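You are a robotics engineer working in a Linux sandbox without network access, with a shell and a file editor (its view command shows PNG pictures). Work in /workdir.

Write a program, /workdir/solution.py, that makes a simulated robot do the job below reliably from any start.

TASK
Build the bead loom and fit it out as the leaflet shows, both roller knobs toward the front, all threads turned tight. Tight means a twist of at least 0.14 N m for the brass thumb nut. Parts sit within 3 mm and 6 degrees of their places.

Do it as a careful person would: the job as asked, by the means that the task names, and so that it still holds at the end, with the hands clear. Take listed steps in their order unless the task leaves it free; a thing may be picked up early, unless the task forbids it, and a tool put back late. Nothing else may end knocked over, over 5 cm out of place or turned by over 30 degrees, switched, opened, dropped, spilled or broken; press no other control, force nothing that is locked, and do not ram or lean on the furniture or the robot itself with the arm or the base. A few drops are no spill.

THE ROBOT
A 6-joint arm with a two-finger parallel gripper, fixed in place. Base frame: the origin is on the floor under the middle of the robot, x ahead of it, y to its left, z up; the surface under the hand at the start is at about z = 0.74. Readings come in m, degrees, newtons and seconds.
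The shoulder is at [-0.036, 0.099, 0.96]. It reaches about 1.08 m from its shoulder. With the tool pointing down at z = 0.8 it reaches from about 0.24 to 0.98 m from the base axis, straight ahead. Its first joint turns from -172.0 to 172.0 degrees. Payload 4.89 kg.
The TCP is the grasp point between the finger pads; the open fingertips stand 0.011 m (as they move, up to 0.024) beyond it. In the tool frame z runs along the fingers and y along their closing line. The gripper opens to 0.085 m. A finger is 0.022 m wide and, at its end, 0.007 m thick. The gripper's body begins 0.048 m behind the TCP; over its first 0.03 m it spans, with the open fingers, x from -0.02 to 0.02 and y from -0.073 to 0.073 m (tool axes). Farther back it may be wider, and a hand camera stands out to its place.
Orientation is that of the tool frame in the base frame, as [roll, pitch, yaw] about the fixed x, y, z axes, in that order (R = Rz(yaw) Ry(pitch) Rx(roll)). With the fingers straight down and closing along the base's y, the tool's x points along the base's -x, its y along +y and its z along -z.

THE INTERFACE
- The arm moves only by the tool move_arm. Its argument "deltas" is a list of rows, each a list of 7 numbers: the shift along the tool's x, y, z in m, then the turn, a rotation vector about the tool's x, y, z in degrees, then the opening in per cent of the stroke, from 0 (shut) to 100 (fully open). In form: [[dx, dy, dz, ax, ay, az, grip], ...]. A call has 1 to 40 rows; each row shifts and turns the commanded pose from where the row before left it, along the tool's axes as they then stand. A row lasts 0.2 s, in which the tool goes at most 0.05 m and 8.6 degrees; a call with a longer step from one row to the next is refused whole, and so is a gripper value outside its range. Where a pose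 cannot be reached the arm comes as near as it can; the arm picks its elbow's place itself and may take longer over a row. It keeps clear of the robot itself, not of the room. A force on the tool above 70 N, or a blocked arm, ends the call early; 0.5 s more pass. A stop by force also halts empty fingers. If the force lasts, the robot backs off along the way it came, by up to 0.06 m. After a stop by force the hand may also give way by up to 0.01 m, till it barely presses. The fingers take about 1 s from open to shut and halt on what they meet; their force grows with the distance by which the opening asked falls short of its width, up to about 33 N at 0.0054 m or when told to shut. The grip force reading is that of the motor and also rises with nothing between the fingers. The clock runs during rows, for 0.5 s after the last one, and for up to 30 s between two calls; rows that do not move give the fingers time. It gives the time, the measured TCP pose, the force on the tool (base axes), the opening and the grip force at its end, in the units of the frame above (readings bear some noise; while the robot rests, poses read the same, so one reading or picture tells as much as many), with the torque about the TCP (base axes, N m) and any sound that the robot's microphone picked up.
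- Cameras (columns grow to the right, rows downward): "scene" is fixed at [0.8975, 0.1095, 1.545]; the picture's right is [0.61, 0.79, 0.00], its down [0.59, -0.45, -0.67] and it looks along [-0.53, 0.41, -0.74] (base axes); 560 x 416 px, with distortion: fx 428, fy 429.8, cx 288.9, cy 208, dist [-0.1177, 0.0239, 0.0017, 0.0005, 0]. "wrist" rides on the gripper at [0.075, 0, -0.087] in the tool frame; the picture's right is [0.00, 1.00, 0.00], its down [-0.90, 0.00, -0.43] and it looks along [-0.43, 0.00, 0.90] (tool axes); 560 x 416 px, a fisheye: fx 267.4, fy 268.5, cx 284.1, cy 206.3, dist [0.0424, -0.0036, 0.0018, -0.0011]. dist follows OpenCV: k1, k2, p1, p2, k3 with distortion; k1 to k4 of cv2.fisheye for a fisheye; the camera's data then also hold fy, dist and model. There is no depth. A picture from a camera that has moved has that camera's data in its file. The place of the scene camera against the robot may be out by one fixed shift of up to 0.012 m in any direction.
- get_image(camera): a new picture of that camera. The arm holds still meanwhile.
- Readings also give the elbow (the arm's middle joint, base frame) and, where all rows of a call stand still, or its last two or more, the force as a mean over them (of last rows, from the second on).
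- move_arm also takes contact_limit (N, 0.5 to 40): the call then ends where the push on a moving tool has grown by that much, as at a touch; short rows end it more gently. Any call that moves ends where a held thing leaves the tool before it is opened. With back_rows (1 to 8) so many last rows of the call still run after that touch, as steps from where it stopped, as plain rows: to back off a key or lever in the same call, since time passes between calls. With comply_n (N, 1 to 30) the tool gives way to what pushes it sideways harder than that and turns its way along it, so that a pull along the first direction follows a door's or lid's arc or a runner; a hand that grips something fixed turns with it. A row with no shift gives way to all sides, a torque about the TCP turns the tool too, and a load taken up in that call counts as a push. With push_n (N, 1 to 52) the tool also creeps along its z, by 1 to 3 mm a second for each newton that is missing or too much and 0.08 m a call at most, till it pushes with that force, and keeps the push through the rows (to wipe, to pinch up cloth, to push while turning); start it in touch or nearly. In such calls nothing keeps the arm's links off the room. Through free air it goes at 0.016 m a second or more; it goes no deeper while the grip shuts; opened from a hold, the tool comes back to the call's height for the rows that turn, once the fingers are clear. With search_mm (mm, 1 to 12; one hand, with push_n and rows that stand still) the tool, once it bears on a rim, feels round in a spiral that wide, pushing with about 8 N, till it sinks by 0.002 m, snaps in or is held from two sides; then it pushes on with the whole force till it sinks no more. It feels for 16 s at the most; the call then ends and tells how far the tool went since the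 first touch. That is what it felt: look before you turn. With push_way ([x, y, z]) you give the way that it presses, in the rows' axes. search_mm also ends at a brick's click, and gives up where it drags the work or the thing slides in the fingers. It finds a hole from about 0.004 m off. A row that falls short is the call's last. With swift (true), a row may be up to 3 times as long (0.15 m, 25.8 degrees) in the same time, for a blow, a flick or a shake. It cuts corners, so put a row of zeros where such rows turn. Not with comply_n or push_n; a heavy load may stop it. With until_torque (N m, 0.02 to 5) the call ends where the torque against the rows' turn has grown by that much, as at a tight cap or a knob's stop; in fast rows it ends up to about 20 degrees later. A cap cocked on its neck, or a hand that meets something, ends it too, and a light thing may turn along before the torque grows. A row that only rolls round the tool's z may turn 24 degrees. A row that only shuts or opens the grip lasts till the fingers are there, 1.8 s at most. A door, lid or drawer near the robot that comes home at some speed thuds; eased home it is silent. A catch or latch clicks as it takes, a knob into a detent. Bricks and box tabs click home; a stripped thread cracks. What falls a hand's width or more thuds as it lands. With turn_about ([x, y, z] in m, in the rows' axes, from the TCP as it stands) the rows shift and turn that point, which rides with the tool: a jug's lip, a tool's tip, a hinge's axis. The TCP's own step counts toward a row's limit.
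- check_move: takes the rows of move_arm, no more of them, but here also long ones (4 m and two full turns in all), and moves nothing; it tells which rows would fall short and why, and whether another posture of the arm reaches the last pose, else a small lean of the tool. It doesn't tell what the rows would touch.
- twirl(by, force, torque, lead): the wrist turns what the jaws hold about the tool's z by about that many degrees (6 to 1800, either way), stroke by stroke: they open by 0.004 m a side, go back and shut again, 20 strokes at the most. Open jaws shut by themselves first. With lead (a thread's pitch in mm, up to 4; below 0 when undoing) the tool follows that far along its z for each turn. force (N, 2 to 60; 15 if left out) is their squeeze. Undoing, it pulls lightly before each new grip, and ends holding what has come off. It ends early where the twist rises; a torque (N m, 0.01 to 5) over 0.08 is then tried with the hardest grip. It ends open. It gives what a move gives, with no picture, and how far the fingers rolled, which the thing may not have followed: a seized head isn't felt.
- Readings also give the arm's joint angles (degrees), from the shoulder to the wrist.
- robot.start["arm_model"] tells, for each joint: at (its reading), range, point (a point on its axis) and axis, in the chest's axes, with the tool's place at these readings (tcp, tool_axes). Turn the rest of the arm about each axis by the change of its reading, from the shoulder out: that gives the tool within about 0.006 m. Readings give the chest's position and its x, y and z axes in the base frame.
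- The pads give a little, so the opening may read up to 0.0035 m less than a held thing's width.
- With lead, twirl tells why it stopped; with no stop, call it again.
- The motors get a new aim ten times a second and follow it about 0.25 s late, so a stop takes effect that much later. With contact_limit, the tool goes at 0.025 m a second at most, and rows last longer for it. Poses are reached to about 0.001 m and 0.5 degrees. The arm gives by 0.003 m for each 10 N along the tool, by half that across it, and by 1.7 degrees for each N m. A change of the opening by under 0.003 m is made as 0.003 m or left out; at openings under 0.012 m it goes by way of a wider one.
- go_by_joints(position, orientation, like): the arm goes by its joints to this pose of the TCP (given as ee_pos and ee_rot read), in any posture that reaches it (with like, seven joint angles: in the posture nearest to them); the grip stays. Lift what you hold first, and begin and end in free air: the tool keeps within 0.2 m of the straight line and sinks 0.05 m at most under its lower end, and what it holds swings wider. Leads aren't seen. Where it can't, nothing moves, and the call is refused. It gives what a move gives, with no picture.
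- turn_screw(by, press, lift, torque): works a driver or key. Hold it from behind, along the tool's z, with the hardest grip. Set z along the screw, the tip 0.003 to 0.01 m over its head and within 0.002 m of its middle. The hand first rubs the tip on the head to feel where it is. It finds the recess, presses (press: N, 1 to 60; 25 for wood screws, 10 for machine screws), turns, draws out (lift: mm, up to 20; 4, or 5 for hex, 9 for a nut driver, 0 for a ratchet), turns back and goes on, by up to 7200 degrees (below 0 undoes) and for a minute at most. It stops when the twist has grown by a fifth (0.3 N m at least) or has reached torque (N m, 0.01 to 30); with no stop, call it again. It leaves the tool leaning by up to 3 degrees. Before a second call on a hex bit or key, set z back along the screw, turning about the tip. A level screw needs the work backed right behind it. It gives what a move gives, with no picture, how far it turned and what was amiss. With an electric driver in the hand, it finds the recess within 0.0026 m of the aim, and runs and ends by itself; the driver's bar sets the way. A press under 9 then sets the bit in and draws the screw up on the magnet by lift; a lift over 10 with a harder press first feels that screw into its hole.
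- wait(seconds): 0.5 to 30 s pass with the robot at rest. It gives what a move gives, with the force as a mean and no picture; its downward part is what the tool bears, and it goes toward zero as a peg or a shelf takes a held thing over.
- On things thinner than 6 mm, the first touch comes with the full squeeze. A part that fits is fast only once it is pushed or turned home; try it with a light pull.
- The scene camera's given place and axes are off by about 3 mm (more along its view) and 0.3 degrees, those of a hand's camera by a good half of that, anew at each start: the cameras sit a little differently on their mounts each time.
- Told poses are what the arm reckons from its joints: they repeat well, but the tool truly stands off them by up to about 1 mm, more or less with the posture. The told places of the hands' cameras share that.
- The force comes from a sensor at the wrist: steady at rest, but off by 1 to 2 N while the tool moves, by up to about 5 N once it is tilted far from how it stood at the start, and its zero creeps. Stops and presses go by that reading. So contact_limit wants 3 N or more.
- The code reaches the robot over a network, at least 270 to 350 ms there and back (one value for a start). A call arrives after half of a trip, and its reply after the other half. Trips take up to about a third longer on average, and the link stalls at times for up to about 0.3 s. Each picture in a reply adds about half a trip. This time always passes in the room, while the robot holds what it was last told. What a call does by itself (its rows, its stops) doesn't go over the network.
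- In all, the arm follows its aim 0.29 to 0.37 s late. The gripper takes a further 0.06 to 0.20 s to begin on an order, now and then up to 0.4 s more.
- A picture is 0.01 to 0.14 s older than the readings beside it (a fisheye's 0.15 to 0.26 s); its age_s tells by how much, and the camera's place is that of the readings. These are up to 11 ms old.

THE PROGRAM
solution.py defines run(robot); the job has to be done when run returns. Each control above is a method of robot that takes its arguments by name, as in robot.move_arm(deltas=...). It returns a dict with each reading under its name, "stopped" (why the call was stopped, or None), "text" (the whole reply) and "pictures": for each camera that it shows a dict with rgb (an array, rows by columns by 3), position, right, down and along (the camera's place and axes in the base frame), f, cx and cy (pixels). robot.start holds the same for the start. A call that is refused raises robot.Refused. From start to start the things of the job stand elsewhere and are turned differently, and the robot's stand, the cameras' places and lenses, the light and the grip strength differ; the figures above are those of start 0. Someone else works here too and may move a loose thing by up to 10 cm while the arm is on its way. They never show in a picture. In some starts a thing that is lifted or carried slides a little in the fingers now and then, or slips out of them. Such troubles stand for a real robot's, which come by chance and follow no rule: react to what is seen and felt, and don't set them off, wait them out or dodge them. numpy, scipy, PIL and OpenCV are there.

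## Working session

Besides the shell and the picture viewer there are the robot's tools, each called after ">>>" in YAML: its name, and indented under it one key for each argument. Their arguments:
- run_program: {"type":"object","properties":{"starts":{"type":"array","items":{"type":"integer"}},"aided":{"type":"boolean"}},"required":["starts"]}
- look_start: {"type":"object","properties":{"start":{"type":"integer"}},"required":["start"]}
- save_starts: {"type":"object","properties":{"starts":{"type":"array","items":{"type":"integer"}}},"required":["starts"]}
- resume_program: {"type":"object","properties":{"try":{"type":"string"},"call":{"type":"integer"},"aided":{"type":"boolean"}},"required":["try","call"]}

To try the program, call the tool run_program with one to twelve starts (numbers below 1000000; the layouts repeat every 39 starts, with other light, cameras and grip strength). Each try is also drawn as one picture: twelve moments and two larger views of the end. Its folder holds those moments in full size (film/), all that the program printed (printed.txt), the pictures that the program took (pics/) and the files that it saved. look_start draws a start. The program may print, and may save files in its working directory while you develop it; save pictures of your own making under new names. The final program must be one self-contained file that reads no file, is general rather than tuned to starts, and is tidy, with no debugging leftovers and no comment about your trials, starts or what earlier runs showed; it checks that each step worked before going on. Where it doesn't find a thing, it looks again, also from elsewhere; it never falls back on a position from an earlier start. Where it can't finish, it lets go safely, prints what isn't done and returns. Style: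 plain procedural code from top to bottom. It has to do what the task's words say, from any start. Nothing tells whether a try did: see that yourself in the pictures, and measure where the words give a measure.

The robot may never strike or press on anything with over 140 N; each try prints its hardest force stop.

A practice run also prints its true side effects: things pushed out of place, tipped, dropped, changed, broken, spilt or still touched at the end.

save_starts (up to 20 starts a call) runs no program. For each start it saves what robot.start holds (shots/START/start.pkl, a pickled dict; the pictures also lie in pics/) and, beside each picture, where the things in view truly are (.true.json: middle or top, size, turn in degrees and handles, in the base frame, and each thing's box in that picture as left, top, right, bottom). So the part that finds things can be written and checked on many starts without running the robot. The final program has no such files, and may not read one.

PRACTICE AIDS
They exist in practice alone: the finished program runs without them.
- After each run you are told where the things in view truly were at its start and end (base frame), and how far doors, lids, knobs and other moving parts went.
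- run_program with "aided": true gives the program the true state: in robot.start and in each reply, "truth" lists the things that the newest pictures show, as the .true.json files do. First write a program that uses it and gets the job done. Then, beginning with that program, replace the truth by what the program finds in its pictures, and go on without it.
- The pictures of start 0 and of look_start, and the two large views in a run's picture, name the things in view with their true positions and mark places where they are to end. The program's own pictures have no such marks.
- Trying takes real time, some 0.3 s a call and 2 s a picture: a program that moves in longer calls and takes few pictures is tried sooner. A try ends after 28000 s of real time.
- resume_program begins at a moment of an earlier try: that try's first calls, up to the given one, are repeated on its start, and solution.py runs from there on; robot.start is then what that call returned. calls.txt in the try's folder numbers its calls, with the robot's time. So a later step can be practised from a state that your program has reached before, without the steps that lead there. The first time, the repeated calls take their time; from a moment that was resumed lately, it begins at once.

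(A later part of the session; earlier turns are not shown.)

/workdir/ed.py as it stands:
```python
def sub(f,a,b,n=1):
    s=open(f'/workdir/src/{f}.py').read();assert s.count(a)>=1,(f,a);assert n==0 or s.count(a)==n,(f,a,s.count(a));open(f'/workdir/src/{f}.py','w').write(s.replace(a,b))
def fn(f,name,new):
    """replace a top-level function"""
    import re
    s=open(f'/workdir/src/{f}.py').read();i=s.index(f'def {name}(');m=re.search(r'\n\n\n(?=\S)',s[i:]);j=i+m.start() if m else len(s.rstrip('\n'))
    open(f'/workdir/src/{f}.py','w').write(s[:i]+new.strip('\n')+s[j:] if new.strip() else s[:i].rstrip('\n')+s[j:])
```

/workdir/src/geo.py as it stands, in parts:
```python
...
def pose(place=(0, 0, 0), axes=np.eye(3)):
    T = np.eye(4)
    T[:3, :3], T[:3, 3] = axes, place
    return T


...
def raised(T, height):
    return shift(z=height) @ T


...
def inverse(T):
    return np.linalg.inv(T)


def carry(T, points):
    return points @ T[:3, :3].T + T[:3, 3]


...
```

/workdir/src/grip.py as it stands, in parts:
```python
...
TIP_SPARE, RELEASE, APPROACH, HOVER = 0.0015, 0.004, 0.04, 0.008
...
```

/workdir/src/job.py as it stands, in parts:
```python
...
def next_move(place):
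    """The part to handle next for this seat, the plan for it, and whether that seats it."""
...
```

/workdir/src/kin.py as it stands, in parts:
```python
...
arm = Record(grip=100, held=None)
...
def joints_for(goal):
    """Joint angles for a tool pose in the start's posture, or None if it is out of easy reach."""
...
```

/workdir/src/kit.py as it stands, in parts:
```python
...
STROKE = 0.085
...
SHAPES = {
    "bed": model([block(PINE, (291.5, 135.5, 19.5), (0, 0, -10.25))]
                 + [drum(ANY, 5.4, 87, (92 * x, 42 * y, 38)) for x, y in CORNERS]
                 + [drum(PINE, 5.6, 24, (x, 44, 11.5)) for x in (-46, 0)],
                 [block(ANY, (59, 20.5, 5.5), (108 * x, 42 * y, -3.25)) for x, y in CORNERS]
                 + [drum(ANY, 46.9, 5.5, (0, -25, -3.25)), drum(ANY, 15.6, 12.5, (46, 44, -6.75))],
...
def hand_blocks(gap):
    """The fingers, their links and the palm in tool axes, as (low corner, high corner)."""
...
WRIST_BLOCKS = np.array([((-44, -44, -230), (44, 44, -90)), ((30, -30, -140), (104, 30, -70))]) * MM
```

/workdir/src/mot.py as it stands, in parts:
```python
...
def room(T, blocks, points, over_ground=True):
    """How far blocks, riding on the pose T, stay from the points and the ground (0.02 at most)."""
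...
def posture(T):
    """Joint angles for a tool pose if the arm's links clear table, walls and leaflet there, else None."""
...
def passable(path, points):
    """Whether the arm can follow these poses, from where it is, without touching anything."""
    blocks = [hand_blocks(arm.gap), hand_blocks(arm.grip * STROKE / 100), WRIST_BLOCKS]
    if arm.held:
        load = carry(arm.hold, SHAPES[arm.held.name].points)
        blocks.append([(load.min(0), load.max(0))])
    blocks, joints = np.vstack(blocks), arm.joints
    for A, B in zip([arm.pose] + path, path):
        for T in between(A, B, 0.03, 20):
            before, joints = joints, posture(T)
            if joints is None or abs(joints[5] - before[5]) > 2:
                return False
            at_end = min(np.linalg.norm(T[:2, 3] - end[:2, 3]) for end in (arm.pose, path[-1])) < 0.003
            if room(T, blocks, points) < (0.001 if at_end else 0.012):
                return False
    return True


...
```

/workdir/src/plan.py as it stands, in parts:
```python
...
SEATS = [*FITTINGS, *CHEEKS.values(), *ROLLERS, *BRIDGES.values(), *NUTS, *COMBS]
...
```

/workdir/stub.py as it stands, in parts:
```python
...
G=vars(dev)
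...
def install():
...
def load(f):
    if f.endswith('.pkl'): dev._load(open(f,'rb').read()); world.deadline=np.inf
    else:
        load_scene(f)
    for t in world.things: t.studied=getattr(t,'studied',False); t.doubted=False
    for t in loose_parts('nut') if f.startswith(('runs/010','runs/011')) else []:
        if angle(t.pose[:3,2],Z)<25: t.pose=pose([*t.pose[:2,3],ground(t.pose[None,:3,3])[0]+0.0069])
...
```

```bash
cd /workdir; grep -h -B4 -A6 -e "left the tool" -e "not where" runs/01[34]_*/log.txt | grep -v free | cut -c1-210 | head -70; cat > t31.py <<'EOF'
from stub import *
load('so/011_start21_11.pkl'); fake=install(); place=SEATS[11]
t,plan,seats=next_move(place); t.studied=True
G['pick_up'](t,plan)
goal=raised(plan.goal@inverse(arm.hold),APPROACH-.015); print(arm.pose[:3,3],np.degrees(arm.joints),goal[:3,3],np.degrees(joints_for(goal)))
for h in (0,.02,.04,.06,.08,.1,.15,.2): print(h,[None if j is None else np.round(np.degrees(j)) for j in (posture(raised(arm.pose,h)),posture(raised(goal,h)))])
EOF
python3 t31.py; free -m
```

```text
[ 265.2   942 #95 p38] CHECKPOINT 2
[ 265.2   942 #95 p38] PLAN plan_seating blue spool [0.6956 0.523  0.7678] 4.23 0.026000000000000002 [-0.     -0.     17.1088] [0.4269 0.555  0.7782]
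[ 270.3   956 #97 p39] pick blue spool 0.54 [-0.1  0.2 -0.1 -4.3  1.2 -0.3]
[ 275.7   976 #99 p39]    gap 0.0256 0.026000000000000002 [ 0.1 -0.2 -0.  -1.6 -1.3 -2.6]
[ 280.6  1005 #101 p39]    stopped: stopped in row 11: the held thing left the tool; the commanded pose is [-0.4, 0.3, 0.3]
[ 280.6  1005 #101 p39]    short: time: 280.6 | ee_pos: [0.4535, 0.5541, 0.9303] | ee_rot: [179.6, 0.1, 89.5] | contact_force: [-0.4, 0.3, 0.3] | torque: [-0.03, -0.04, -0.01] | finger_gap: 0.0 | grip_force: 22
--
[ 254.6   953 #87 p35]    gap 0.0239 0.024 [-0.6  0.5  0.1  6.4  3.4 -5.8]
[ 259.3   972 #90 p36] hold roller 0.45 [-0.3  0.3  0.1 -0.   4.3  0.6]
[ 259.3   972 #90 p36] loom 0.5 [-3.5 -2.4  0.2 -0.6  0.5  0.7]
[ 259.3   972 #90 p36] SETBACK the bed is not where it was
[ 269.1  1005 #94 p37] hold roller 0.44 [-0.1 -0.3  0.1  0.   1.  -0.5]
[ 273.4  1016 #95 p37]    stopped: stopped in row 14: the force on the tool changed by as much as was ask [0.2, 0.9, 2.3]
[ 273.4  1016 #95 p37]    down [ 0.3  0.1 -0.4  3.8  3.5  5.7]
[ 305.6  1090 #109 p41] review loom 0.7 [-4.  -4.   0.   0.   0.1 -8.6]
--
[ 418.6  1404 #150 p53] hold nut 0.32 [0.1 0.1 0.  0.  0.4 0. ]
[ 418.6  1404 #150 p53] loom 0.63 [-4.7 -0.3 -0.   0.7 -0.5 -0.8]
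[ 418.6  1404 #150 p53] SETBACK the bed is not where it was
[ 425.4  1427 #154 p54] hold nut 0.44 [ 0.2 -0.   0.1  0.1 -2.4  0. ]
[ 430.0  1441 #155 p54]    down [ 0.  -0.1 -3.5  0.4  0.4 -5.3]
--
[ 219.9   767 #73 p31]    gap 0.018 0.018 [ 0.2 -0.8  0.8  1.8 -2.3  3.4]
[ 225.5   803 #76 p32] hold cheek 0.61 [ 0.2  0.2  0.2 -2.  -2.7  1.9]
[ 225.5   804 #76 p32] loom 0.75 [-4.3  0.5 -0.   0.2  0.6  4.4]
[ 225.5   804 #76 p32] SETBACK the bed is not where it was
[ 233.1   837 #80 p33] hold cheek 0.65 [-0.  -0.   0.  -1.5 -0.3  1.7]
[ 237.5   856 #81 p33]    stopped: stopped in row 14: the force on the tool changed by as much as was ask [0.4, -0.7, 1.3]
[ 237.5   856 #81 p33]    down [ 0.3 -0.2  0.2  3.6 -0.3 -0.1]
[ 263.4   918 #94 p37] review loom 0.73 [-4.5  0.4 -0.   0.1 -0.   5.6]
[ 282.1   965 #102 p41] PLAN True cheek [0.5443 0.2688 0.7795] 5.52 0.018 [-0.     -0.     30.9934] lean 0 0 [ 0.7065 -0.0408  0.7856]
[0.1565 0.2725 0.8013] [ 64.6538   5.5021 151.0016 154.063  115.5635 107.3074] [0.1615 0.4455 0.7998] [ 66.3877  27.643  107.9945 107.7627 101.5534 159.2593]
0 [array([ 65.,   6., 151., 154., 116., 107.]), array([ 66.,  28., 108., 108., 102., 159.])]
0.02 [array([ 65.,   1., 150., 148., 116., 107.]), array([ 66.,  26., 107., 105., 102., 159.])]
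0.04 [array([ 65.,  -4., 149., 142., 116., 107.]), array([ 66.,  24., 106., 102., 102., 159.])]
0.06 [array([ 65.,  -8., 147., 137., 116., 107.]), array([ 66.,  22., 105.,  99., 102., 159.])]
0.08 [array([ 65., -11., 146., 132., 116., 107.]), array([ 66.,  20., 104.,  97., 102., 159.])]
0.1 [None, array([ 66.,  19., 103.,  94., 102., 159.])]
0.15 [None, array([ 66.,  16.,  99.,  87., 102., 159.])]
0.2 [None, array([ 66.,  13.,  94.,  80., 102., 159.])]
               total        used        free      shared  buff/cache   available
Mem:            3984         358        3446          13         402        3626
Swap:              0           0           0
```

```bash
cd /workdir; cat > p8.py <<'EOF'
from ed import *
sub('mot','''    blocks = [hand_blocks(arm.gap), hand_blocks(arm.grip * STROKE / 100), WRIST_BLOCKS]
    if arm.held:
        load = carry(arm.hold, SHAPES[arm.held.name].points)
        blocks.append([(load.min(0), load.max(0))])
    blocks, joints = np.vstack(blocks), arm.joints
''','''    bodies = [(np.eye(4), np.vstack([hand_blocks(arm.gap), hand_blocks(arm.grip * STROKE / 100), WRIST_BLOCKS]))]
    if arm.held:
        load = SHAPES[arm.held.name].points
        bodies.append((arm.hold, np.array([(load.min(0), load.max(0))])))
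    joints = arm.joints
''')
sub('mot','''            if room(T, blocks, points) < (0.001 if at_end else 0.012):''','''            if min(room(T @ frame, blocks, points) for frame, blocks in bodies) < (0.001 if at_end else 0.012):''')
EOF
python3 p8.py; python3 stub.py so/011_start21_11.pkl | cut -c1-180; cat runs/013_start15/log.txt | tail -12 | cut -c1-200;  cat runs/013_start27/log.txt | tail -12 | cut -c1-200; grep -c . runs/014*/log.txt; grep -h -e "hold" runs/014*/log.txt | awk '{print}' | cut -c1-120 | grep -v -e " nut " | head -40
```

```text
[ 298.6     1 #0 p0] PLAN False bridge [0.1547 0.2548 0.7532] 2.92 0.02 [-16.5    -12.0599  20.8884] lean 26 30 [0.145  0.4334 0.7539]
[ 298.6     2 #0 p0] PLAN False bridge [0.1547 0.2548 0.7532] 2.92 0.02 [-16.5    -12.0599  20.8884] lean 26 30 [0.145  0.4334 0.7539]
[  19.6     3 #0 p0] PLAN True bridge [0.145  0.4334 0.7539] 3.97 0.02 [-16.5      0.      21.4236] lean 0 0 [0.2645 0.4235 0.8239]
[  37.1     3 #0 p0] PLAN True nut [0.7265 0.3773 0.755 ] 3.09 0.022 [-0.     -0.     20.8364] lean 0 0 [0.2818 0.4652 0.8369]
[ 111.7     5 #0 p0] PLAN True nut [0.6835 0.4235 0.755 ] 3.11 0.022 [ 0.     -0.     20.8364] lean 0 0 [0.2802 0.3812 0.8369]
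[ 185.6     7 #0 p0] PLAN True nut [0.6194 0.4095 0.755 ] 3.11 0.022 [ 0.     -0.     20.8364] lean 0 0 [0.4658 0.4616 0.8368]
[ 258.0     9 #0 p0] PLAN True nut [0.7899 0.4072 0.7469] 3.11 0.022 [ 0.     -0.     20.8364] lean 0 0 [0.4642 0.3776 0.8368]
[ 331.6     9 #0 p0] PLAN False comb [0.7814 0.3237 0.7479] 3.15 0.048 [18.5426 -0.      0.    ] lean 24 0 [0.493  0.2774 0.743 ]
[ 331.6    10 #0 p0] PLAN False comb [0.7814 0.3237 0.7479] 3.15 0.048 [18.5426 -0.      0.    ] lean 24 0 [0.493  0.2774 0.743 ]
[ 356.2    10 #0 p0] PLAN False comb [0.493  0.2774 0.743 ] 0.27 0.048 [21.3395 -0.     12.3204] lean 30 60 [0.481  0.2774 0.751 ]
[ 382.8    10 #0 p0] PLAN True comb [0.481  0.2774 0.751 ] 5.03 0.006 [-0.      0.     24.5456] lean 0 0 [0.465  0.4196 0.8338]
Setback: there is no way to take a comb
[ 402.3    10 #0 p0] SETBACK there is no way to take a comb
RESULT FAIL so/011_start21_11.pkl the comb could not be put in place {'comb': 1} 10 cpu
[ 255.0   892 #90 p37] hold needle case 0.53 [-0.4  0.2  0.1 -1.1 -7.2 -0. ]
[ 255.0   892 #90 p37]      free 0.6 [-2.   0.2  2.7 -1.4  1.8  0. ]
[ 255.0   892 #90 p37] loom 0.69 [-0.7 -0.4 -0.   0.1 -0.4 -0.4]
[ 261.7   926 #92 p37]    stopped: stopped in row 18: the force on the tool changed by as much as was ask [0.8, 0.8, 1.4]
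[ 261.7   926 #92 p37]    lowered [ 0.3 -0.1 -0.8 -0.3 -1.1  2.1] [0.8, 0.8, 1.4]
[ 265.2   942 #95 p38] seated needle case 0.56 [ 0.7 -0.2 -2.4 -2.6 -3.3  0. ]
[ 265.2   942 #95 p38] CHECKPOINT 2
[ 265.2   942 #95 p38] PLAN plan_seating blue spool [0.6956 0.523  0.7678] 4.23 0.026000000000000002 [-0.     -0.     17.1088] [0.4269 0.555  0.7782]
[ 270.3   956 #97 p39] pick blue spool 0.54 [-0.1  0.2 -0.1 -4.3  1.2 -0.3]
[ 275.7   976 #99 p39]    gap 0.0256 0.026000000000000002 [ 0.1 -0.2 -0.  -1.6 -1.3 -2.6]
[ 280.6  1005 #101 p39]    stopped: stopped in row 11: the held thing left the tool; the commanded pose is [-0.4, 0.3, 0.3]
[ 280.6  1005 #101 p39]    short: time: 280.6 | ee_pos: [0.4535, 0.5541, 0.9303] | ee_rot: [179.6, 0.1, 89.5] | contact_force: [-0.4, 0.3, 0.3] | torque: [-0.03, -0.04, -0.01] | finger_gap: 0.0 | grip
[ 264.9   924 #94 p37]    stopped: stopped in row 5: the force on the tool changed by as much as was aske [-0.3, -0.4, 0.7]
[ 264.9   924 #94 p37]    lowered [ 0.1 -0.5 25.6  6.3  0.5  3.9] [-0.3, -0.4, 0.7]
[ 269.4   953 #95 p37]    searched [ -0.3   0.9   2.7 -27.9   9.5   3.1] [0.4, -0.2, 0.8] time: 269.4 | ee_pos: [0.7012, -0.088, 0.7996] | ee_rot: [-179.3, -3.9, 95.4] | contact_force: [0.4, -0.2, 0.8
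[ 270.9   963 #96 p37]    stopped: stopped in row 3: the force on the tool changed by as much as was aske [-0.1, -0.5, 0.5]
[ 270.9   963 #96 p37]    lowered [ -0.1  -0.3   2.8 -20.6   6.7   2.9] [-0.1, -0.5, 0.5]
[ 278.6  1021 #97 p37]    searched [ -2.6  -0.4   2.1 -18.2  -0.   -4.7] [-0.7, -0.2, 0.8] time: 278.6 | ee_pos: [0.6986, -0.0884, 0.799] | ee_rot: [-179.9, -4.4, 95.0] | contact_force: [-0.7, -0.2, 0
[ 280.4  1033 #98 p37]    stopped: stopped in row 4: the force on the tool changed by as much as was aske [-0.9, 0.2, 0.3]
[ 280.4  1033 #98 p37]    lowered [  0.    0.    2.1 -18.2  -0.   -4.7] [-0.9, 0.2, 0.3]
[ 286.9  1075 #99 p37]    searched [ 0.  -0.8  2.2 -5.6 -4.1 -3.4] [-0.8, 0.3, 0.8] time: 286.9 | ee_pos: [0.6986, -0.0892, 0.7991] | ee_rot: [179.8, -5.1, 95.1] | contact_force: [-0.8, 0.3, 0.8] | me
[ 288.6  1084 #100 p37]    stopped: stopped in row 4: the force on the tool changed by as much as was aske [-0.4, 0.4, 0.1]
[ 288.6  1084 #100 p37]    lowered [ 0.2  0.6  2.3 -5.4 -5.9 -3.6] [-0.4, 0.4, 0.1]
[ 303.7  1163 #101 p37]    searched [ -4.4   7.4   2.   -5.9  -0.6 -29.3] [-3.7, -8.7, 7.4] time: 303.7 | ee_pos: [0.6942, -0.0818, 0.7989] | ee_rot: [-180.0, -5.1, 93.6] | contact_force: [-3.7, -8.7,
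runs/014_start15/log.txt:131
runs/014_start19/log.txt:110
runs/014_start27/log.txt:81
runs/014_start7/log.txt:60
[ 171.9   552 #64 p30] hold cheek 0.42 [-0.3 -0.2 -0.  -3.  -6.4 -1.2]
[ 206.3   701 #76 p33] hold cheek 0.62 [-0.2 -0.2  0.1  4.7 -0.6 -1.1]
[ 259.3   972 #90 p36] hold roller 0.45 [-0.3  0.3  0.1 -0.   4.3  0.6]
[ 269.1  1005 #94 p37] hold roller 0.44 [-0.1 -0.3  0.1  0.   1.  -0.5]
[ 344.5  1176 #124 p47] hold roller 0.46 [-0.4 -0.1  0.2 -0.  -2.8  1.3]
[ 372.2  1249 #136 p50] hold bridge 0.61 [ 0.1 -0.2 -0.1 -0.8  2.   1.4]
[ 621.2  2278 #218 p74] hold comb 0.48 [-0.4 -0.1 -0.1  0.2  0.  -0.5]
[ 650.7  2769 #226 p75] hold comb 0.49 [-0.5 -0.2 -0.   0.3  2.  -1.5]
[ 185.6   580 #62 p29] hold cheek 0.63 [ 0.2  0.2  0.2 -2.1 -2.4  1.4]
[ 225.5   803 #76 p32] hold cheek 0.61 [ 0.2  0.2  0.2 -2.  -2.7  1.9]
[ 233.1   837 #80 p33] hold cheek 0.65 [-0.  -0.   0.  -1.5 -0.3  1.7]
[ 299.2  1030 #109 p43] hold cheek 0.62 [-0.5  0.   0.1 -0.7 -1.5  0.7]
[ 344.4  1189 #123 p46] hold roller 0.45 [-0.5  0.1  0.2 -0.  -6.7  0.3]
[ 381.1  1292 #136 p49] hold bridge 0.61 [ 0.   0.1 -0.1 -1.3 -0.5  1.6]
[ 548.6  2009 #184 p62] hold comb 0.53 [ 0.1  0.1 -0.  -0.3  1.4  0.7]
[ 189.6   584 #66 p31] hold cheek 0.45 [ 0.1  0.  -0.1  2.1 -8.2  0.7]
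[ 219.0   724 #78 p34] hold cheek 0.48 [-0.4  0.  -0.   3.7 -8.3  1.1]
[ 265.9   973 #91 p37] hold roller 0.42 [-1.1  0.   0.1 -0.  -9.   2.1]
[ 300.2  1095 #104 p40] hold bridge 0.6 [ 0.2  0.  -0.1  1.2 -2.2  3.4]
[ 180.5   567 #67 p31] hold cheek 0.62 [ 0.8 -0.2  0.6 -3.  -9.5 -0.1]
[ 363.1  1164 #132 p57] hold cheek 0.54 [  0.2  -0.1  -0.    3.3 -11.5  -0.1]
[ 394.3  1350 #140 p58] hold cheek 0.64 [-0.   0.  -0.  -0.4 -0.5  0.2]
[ 562.5  1775 #203 p84] hold cheek 0.63 [-0.1  0.1  0.1 -1.9 -3.5  1.5]
```

```bash
cd /workdir; grep -v -e free -e found runs/014_start7/log.txt | cut -c1-190 | tail -42
```

```text
[  13.0    34 #6 p3] bed 0.7 [0.3249 0.5645 0.7599]
[  35.2    91 #18 p9] trays [np.float64(0.39), np.float64(0.39)] raised 1737 1161
[  56.9   156 #26 p13] mount [ 0.1  1.3 -0.1 -3.4  2.5  0.3] [0.3245 0.5649 0.76  ] -0.15768505877493036
[ 122.5   405 #59 p29] CHECKPOINT 0
[ 122.5   406 #59 p29] PLAN True cheek [-0.0032  0.5984  0.7795] 5.12 0.057 [-0.      0.     26.2996] lean 0 0 [0.4327 0.6066 0.7853]
[ 161.3   484 #61 p30] pick cheek 0.74 [-0.2 -0.  -0.   0.1 -0.4 -1.4]
[ 167.3   506 #63 p30]    gap 0.0568 0.057 [-0.6 -1.1  0.1 -4.7  0.3 -3.1]
[ 180.5   567 #67 p31] hold cheek 0.62 [ 0.8 -0.2  0.6 -3.  -9.5 -0.1]
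[ 180.5   567 #67 p31] loom 0.72 [-0.2 -0.  -0.1  0.2 -0.4  1.7]
[ 187.3   594 #69 p31]    stopped: stopped in row 21: the force on the tool changed by as much as was ask [-14.9, -1.8, 15.3]
[ 187.3   594 #69 p31]    lowered [-3.2  1.  26.8  4.7  5.   1.6] [-14.9, -1.8, 15.3]
[ 204.5   717 #70 p31]    searched [-2.  -7.7 27.  11.7 -5.5  6.8] [7.8, 4.0, 7.0] chest axes: [[1.0, 0.0, -0.0001], [0.0, 1.0, 0.0001], [0.0001, -0.0001, 1.0]]
[ 205.8   727 #71 p31]    stopped: stopped in row 2: the force on the tool changed by as much as was aske [1.0, 0.7, 1.2]
[ 205.8   727 #71 p31]    lowered [ 0.   0.  27.   8.2 -5.5  8.6] [1.0, 0.7, 1.2]
[ 205.8   727 #71 p31] SETBACK the cheek did not go into its seat
[ 228.9   817 #84 p35] review loom 0.67 [   9.9    3.7    0.     1.    -1.3 -117.7]
[ 319.1  1045 #124 p55] PLAN True cheek [0.0324 0.6697 0.7795] 5.52 0.018 [-0.     -0.     30.9934] lean 0 0 [0.4464 0.5975 0.7854]
[ 351.9  1107 #127 p56] pick cheek 0.61 [-0.2 -0.1  0.  -0.3 -0.8 -6.1]
[ 357.0  1122 #129 p56]    gap 0.018 0.018 [ 0.   0.2  0.3  0.8  1.  -4.3]
[ 363.1  1164 #132 p57] hold cheek 0.54 [  0.2  -0.1  -0.    3.3 -11.5  -0.1]
[ 363.1  1164 #132 p57] loom 0.67 [-0.5  0.7  0.  -0.2  0.3  1.6]
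[ 368.4  1189 #134 p57]    stopped: stopped in row 13: the force on the tool changed by as much as was ask [-0.6, 0.8, 0.1]
[ 368.4  1189 #134 p57]    lowered [ 0.3  0.  64.3  0.6  0.6 -3.1] [-0.6, 0.8, 0.1]
[ 385.9  1312 #135 p57]    searched [-0.2  1.3 63.9 -5.2 -4.   0.4] [-1.8, -2.0, 8.8] chest axes: [[1.0, 0.0, 0.0002], [0.0, 1.0, 0.0002], [-0.0002, -0.0002, 1.0]]
[ 387.2  1318 #136 p57]    stopped: stopped in row 2: the force on the tool changed by as much as was aske [-0.5, -0.1, 0.8]
[ 387.2  1318 #136 p57]    lowered [-0.2 -0.2 63.9 -5.4 -5.7  2.2] [-0.5, -0.1, 0.8]
[ 387.2  1318 #136 p57] SETBACK the cheek did not go into its seat
[ 394.3  1350 #140 p58] hold cheek 0.64 [-0.   0.  -0.  -0.4 -0.5  0.2]
[ 398.6  1366 #141 p58]    stopped: stopped in row 15: the force on the tool changed by as much as was ask [0.0, -0.8, 0.8]
[ 398.6  1366 #141 p58]    down [-0.3 -0.4  0.4 -1.2  2.4 -3.5]
[ 430.9  1433 #155 p62] review loom 0.66 [-0.2  0.5 -0.  -0.1  0.2 -4.2]
[ 527.8  1680 #196 p82] PLAN True cheek [0.0577 0.5813 0.7795] 5.52 0.018 [-0.     -0.     30.9934] lean 0 0 [0.4459 0.5984 0.7853]
[ 551.3  1729 #198 p83] pick cheek 0.55 [-0.2  0.1  0.   0.   1.4 -4.2]
[ 556.7  1745 #200 p83]    gap 0.018 0.018 [ 0.4 -0.5  0.1 -0.   2.   2.4]
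[ 562.5  1775 #203 p84] hold cheek 0.63 [-0.1  0.1  0.1 -1.9 -3.5  1.5]
[ 562.5  1775 #203 p84] loom 0.66 [-0.1  0.4  0.1 -0.1  0.   0.1]
[ 568.0  1795 #205 p84]    stopped: stopped in row 14: the force on the tool changed by as much as was ask [-0.5, 0.3, 0.5]
[ 568.0  1795 #205 p84]    lowered [-0.   0.2 63.6  2.6  3.8 -0.6] [-0.5, 0.3, 0.5]
[ 585.6  1950 #206 p84]    searched [  0.8   0.1  63.5   6.1   3.4 -14.6] [-2.2, -0.6, 7.3] chest axes: [[1.0, 0.0, 0.0002], [0.0, 1.0, 0.0002], [-0.0002, -0.0002, 1.0]]
[ 586.8  1960 #207 p84]    stopped: stopped in row 2: the force on the tool changed by as much as was aske [-0.3, 0.4, 0.5]
[ 586.8  1960 #207 p84]    lowered [ 0.1 -0.1 63.6  6.1  3.4 -7.6] [-0.3, 0.4, 0.5]
[ 586.8  1960 #207 p84] SETBACK the cheek did not go into its seat
```

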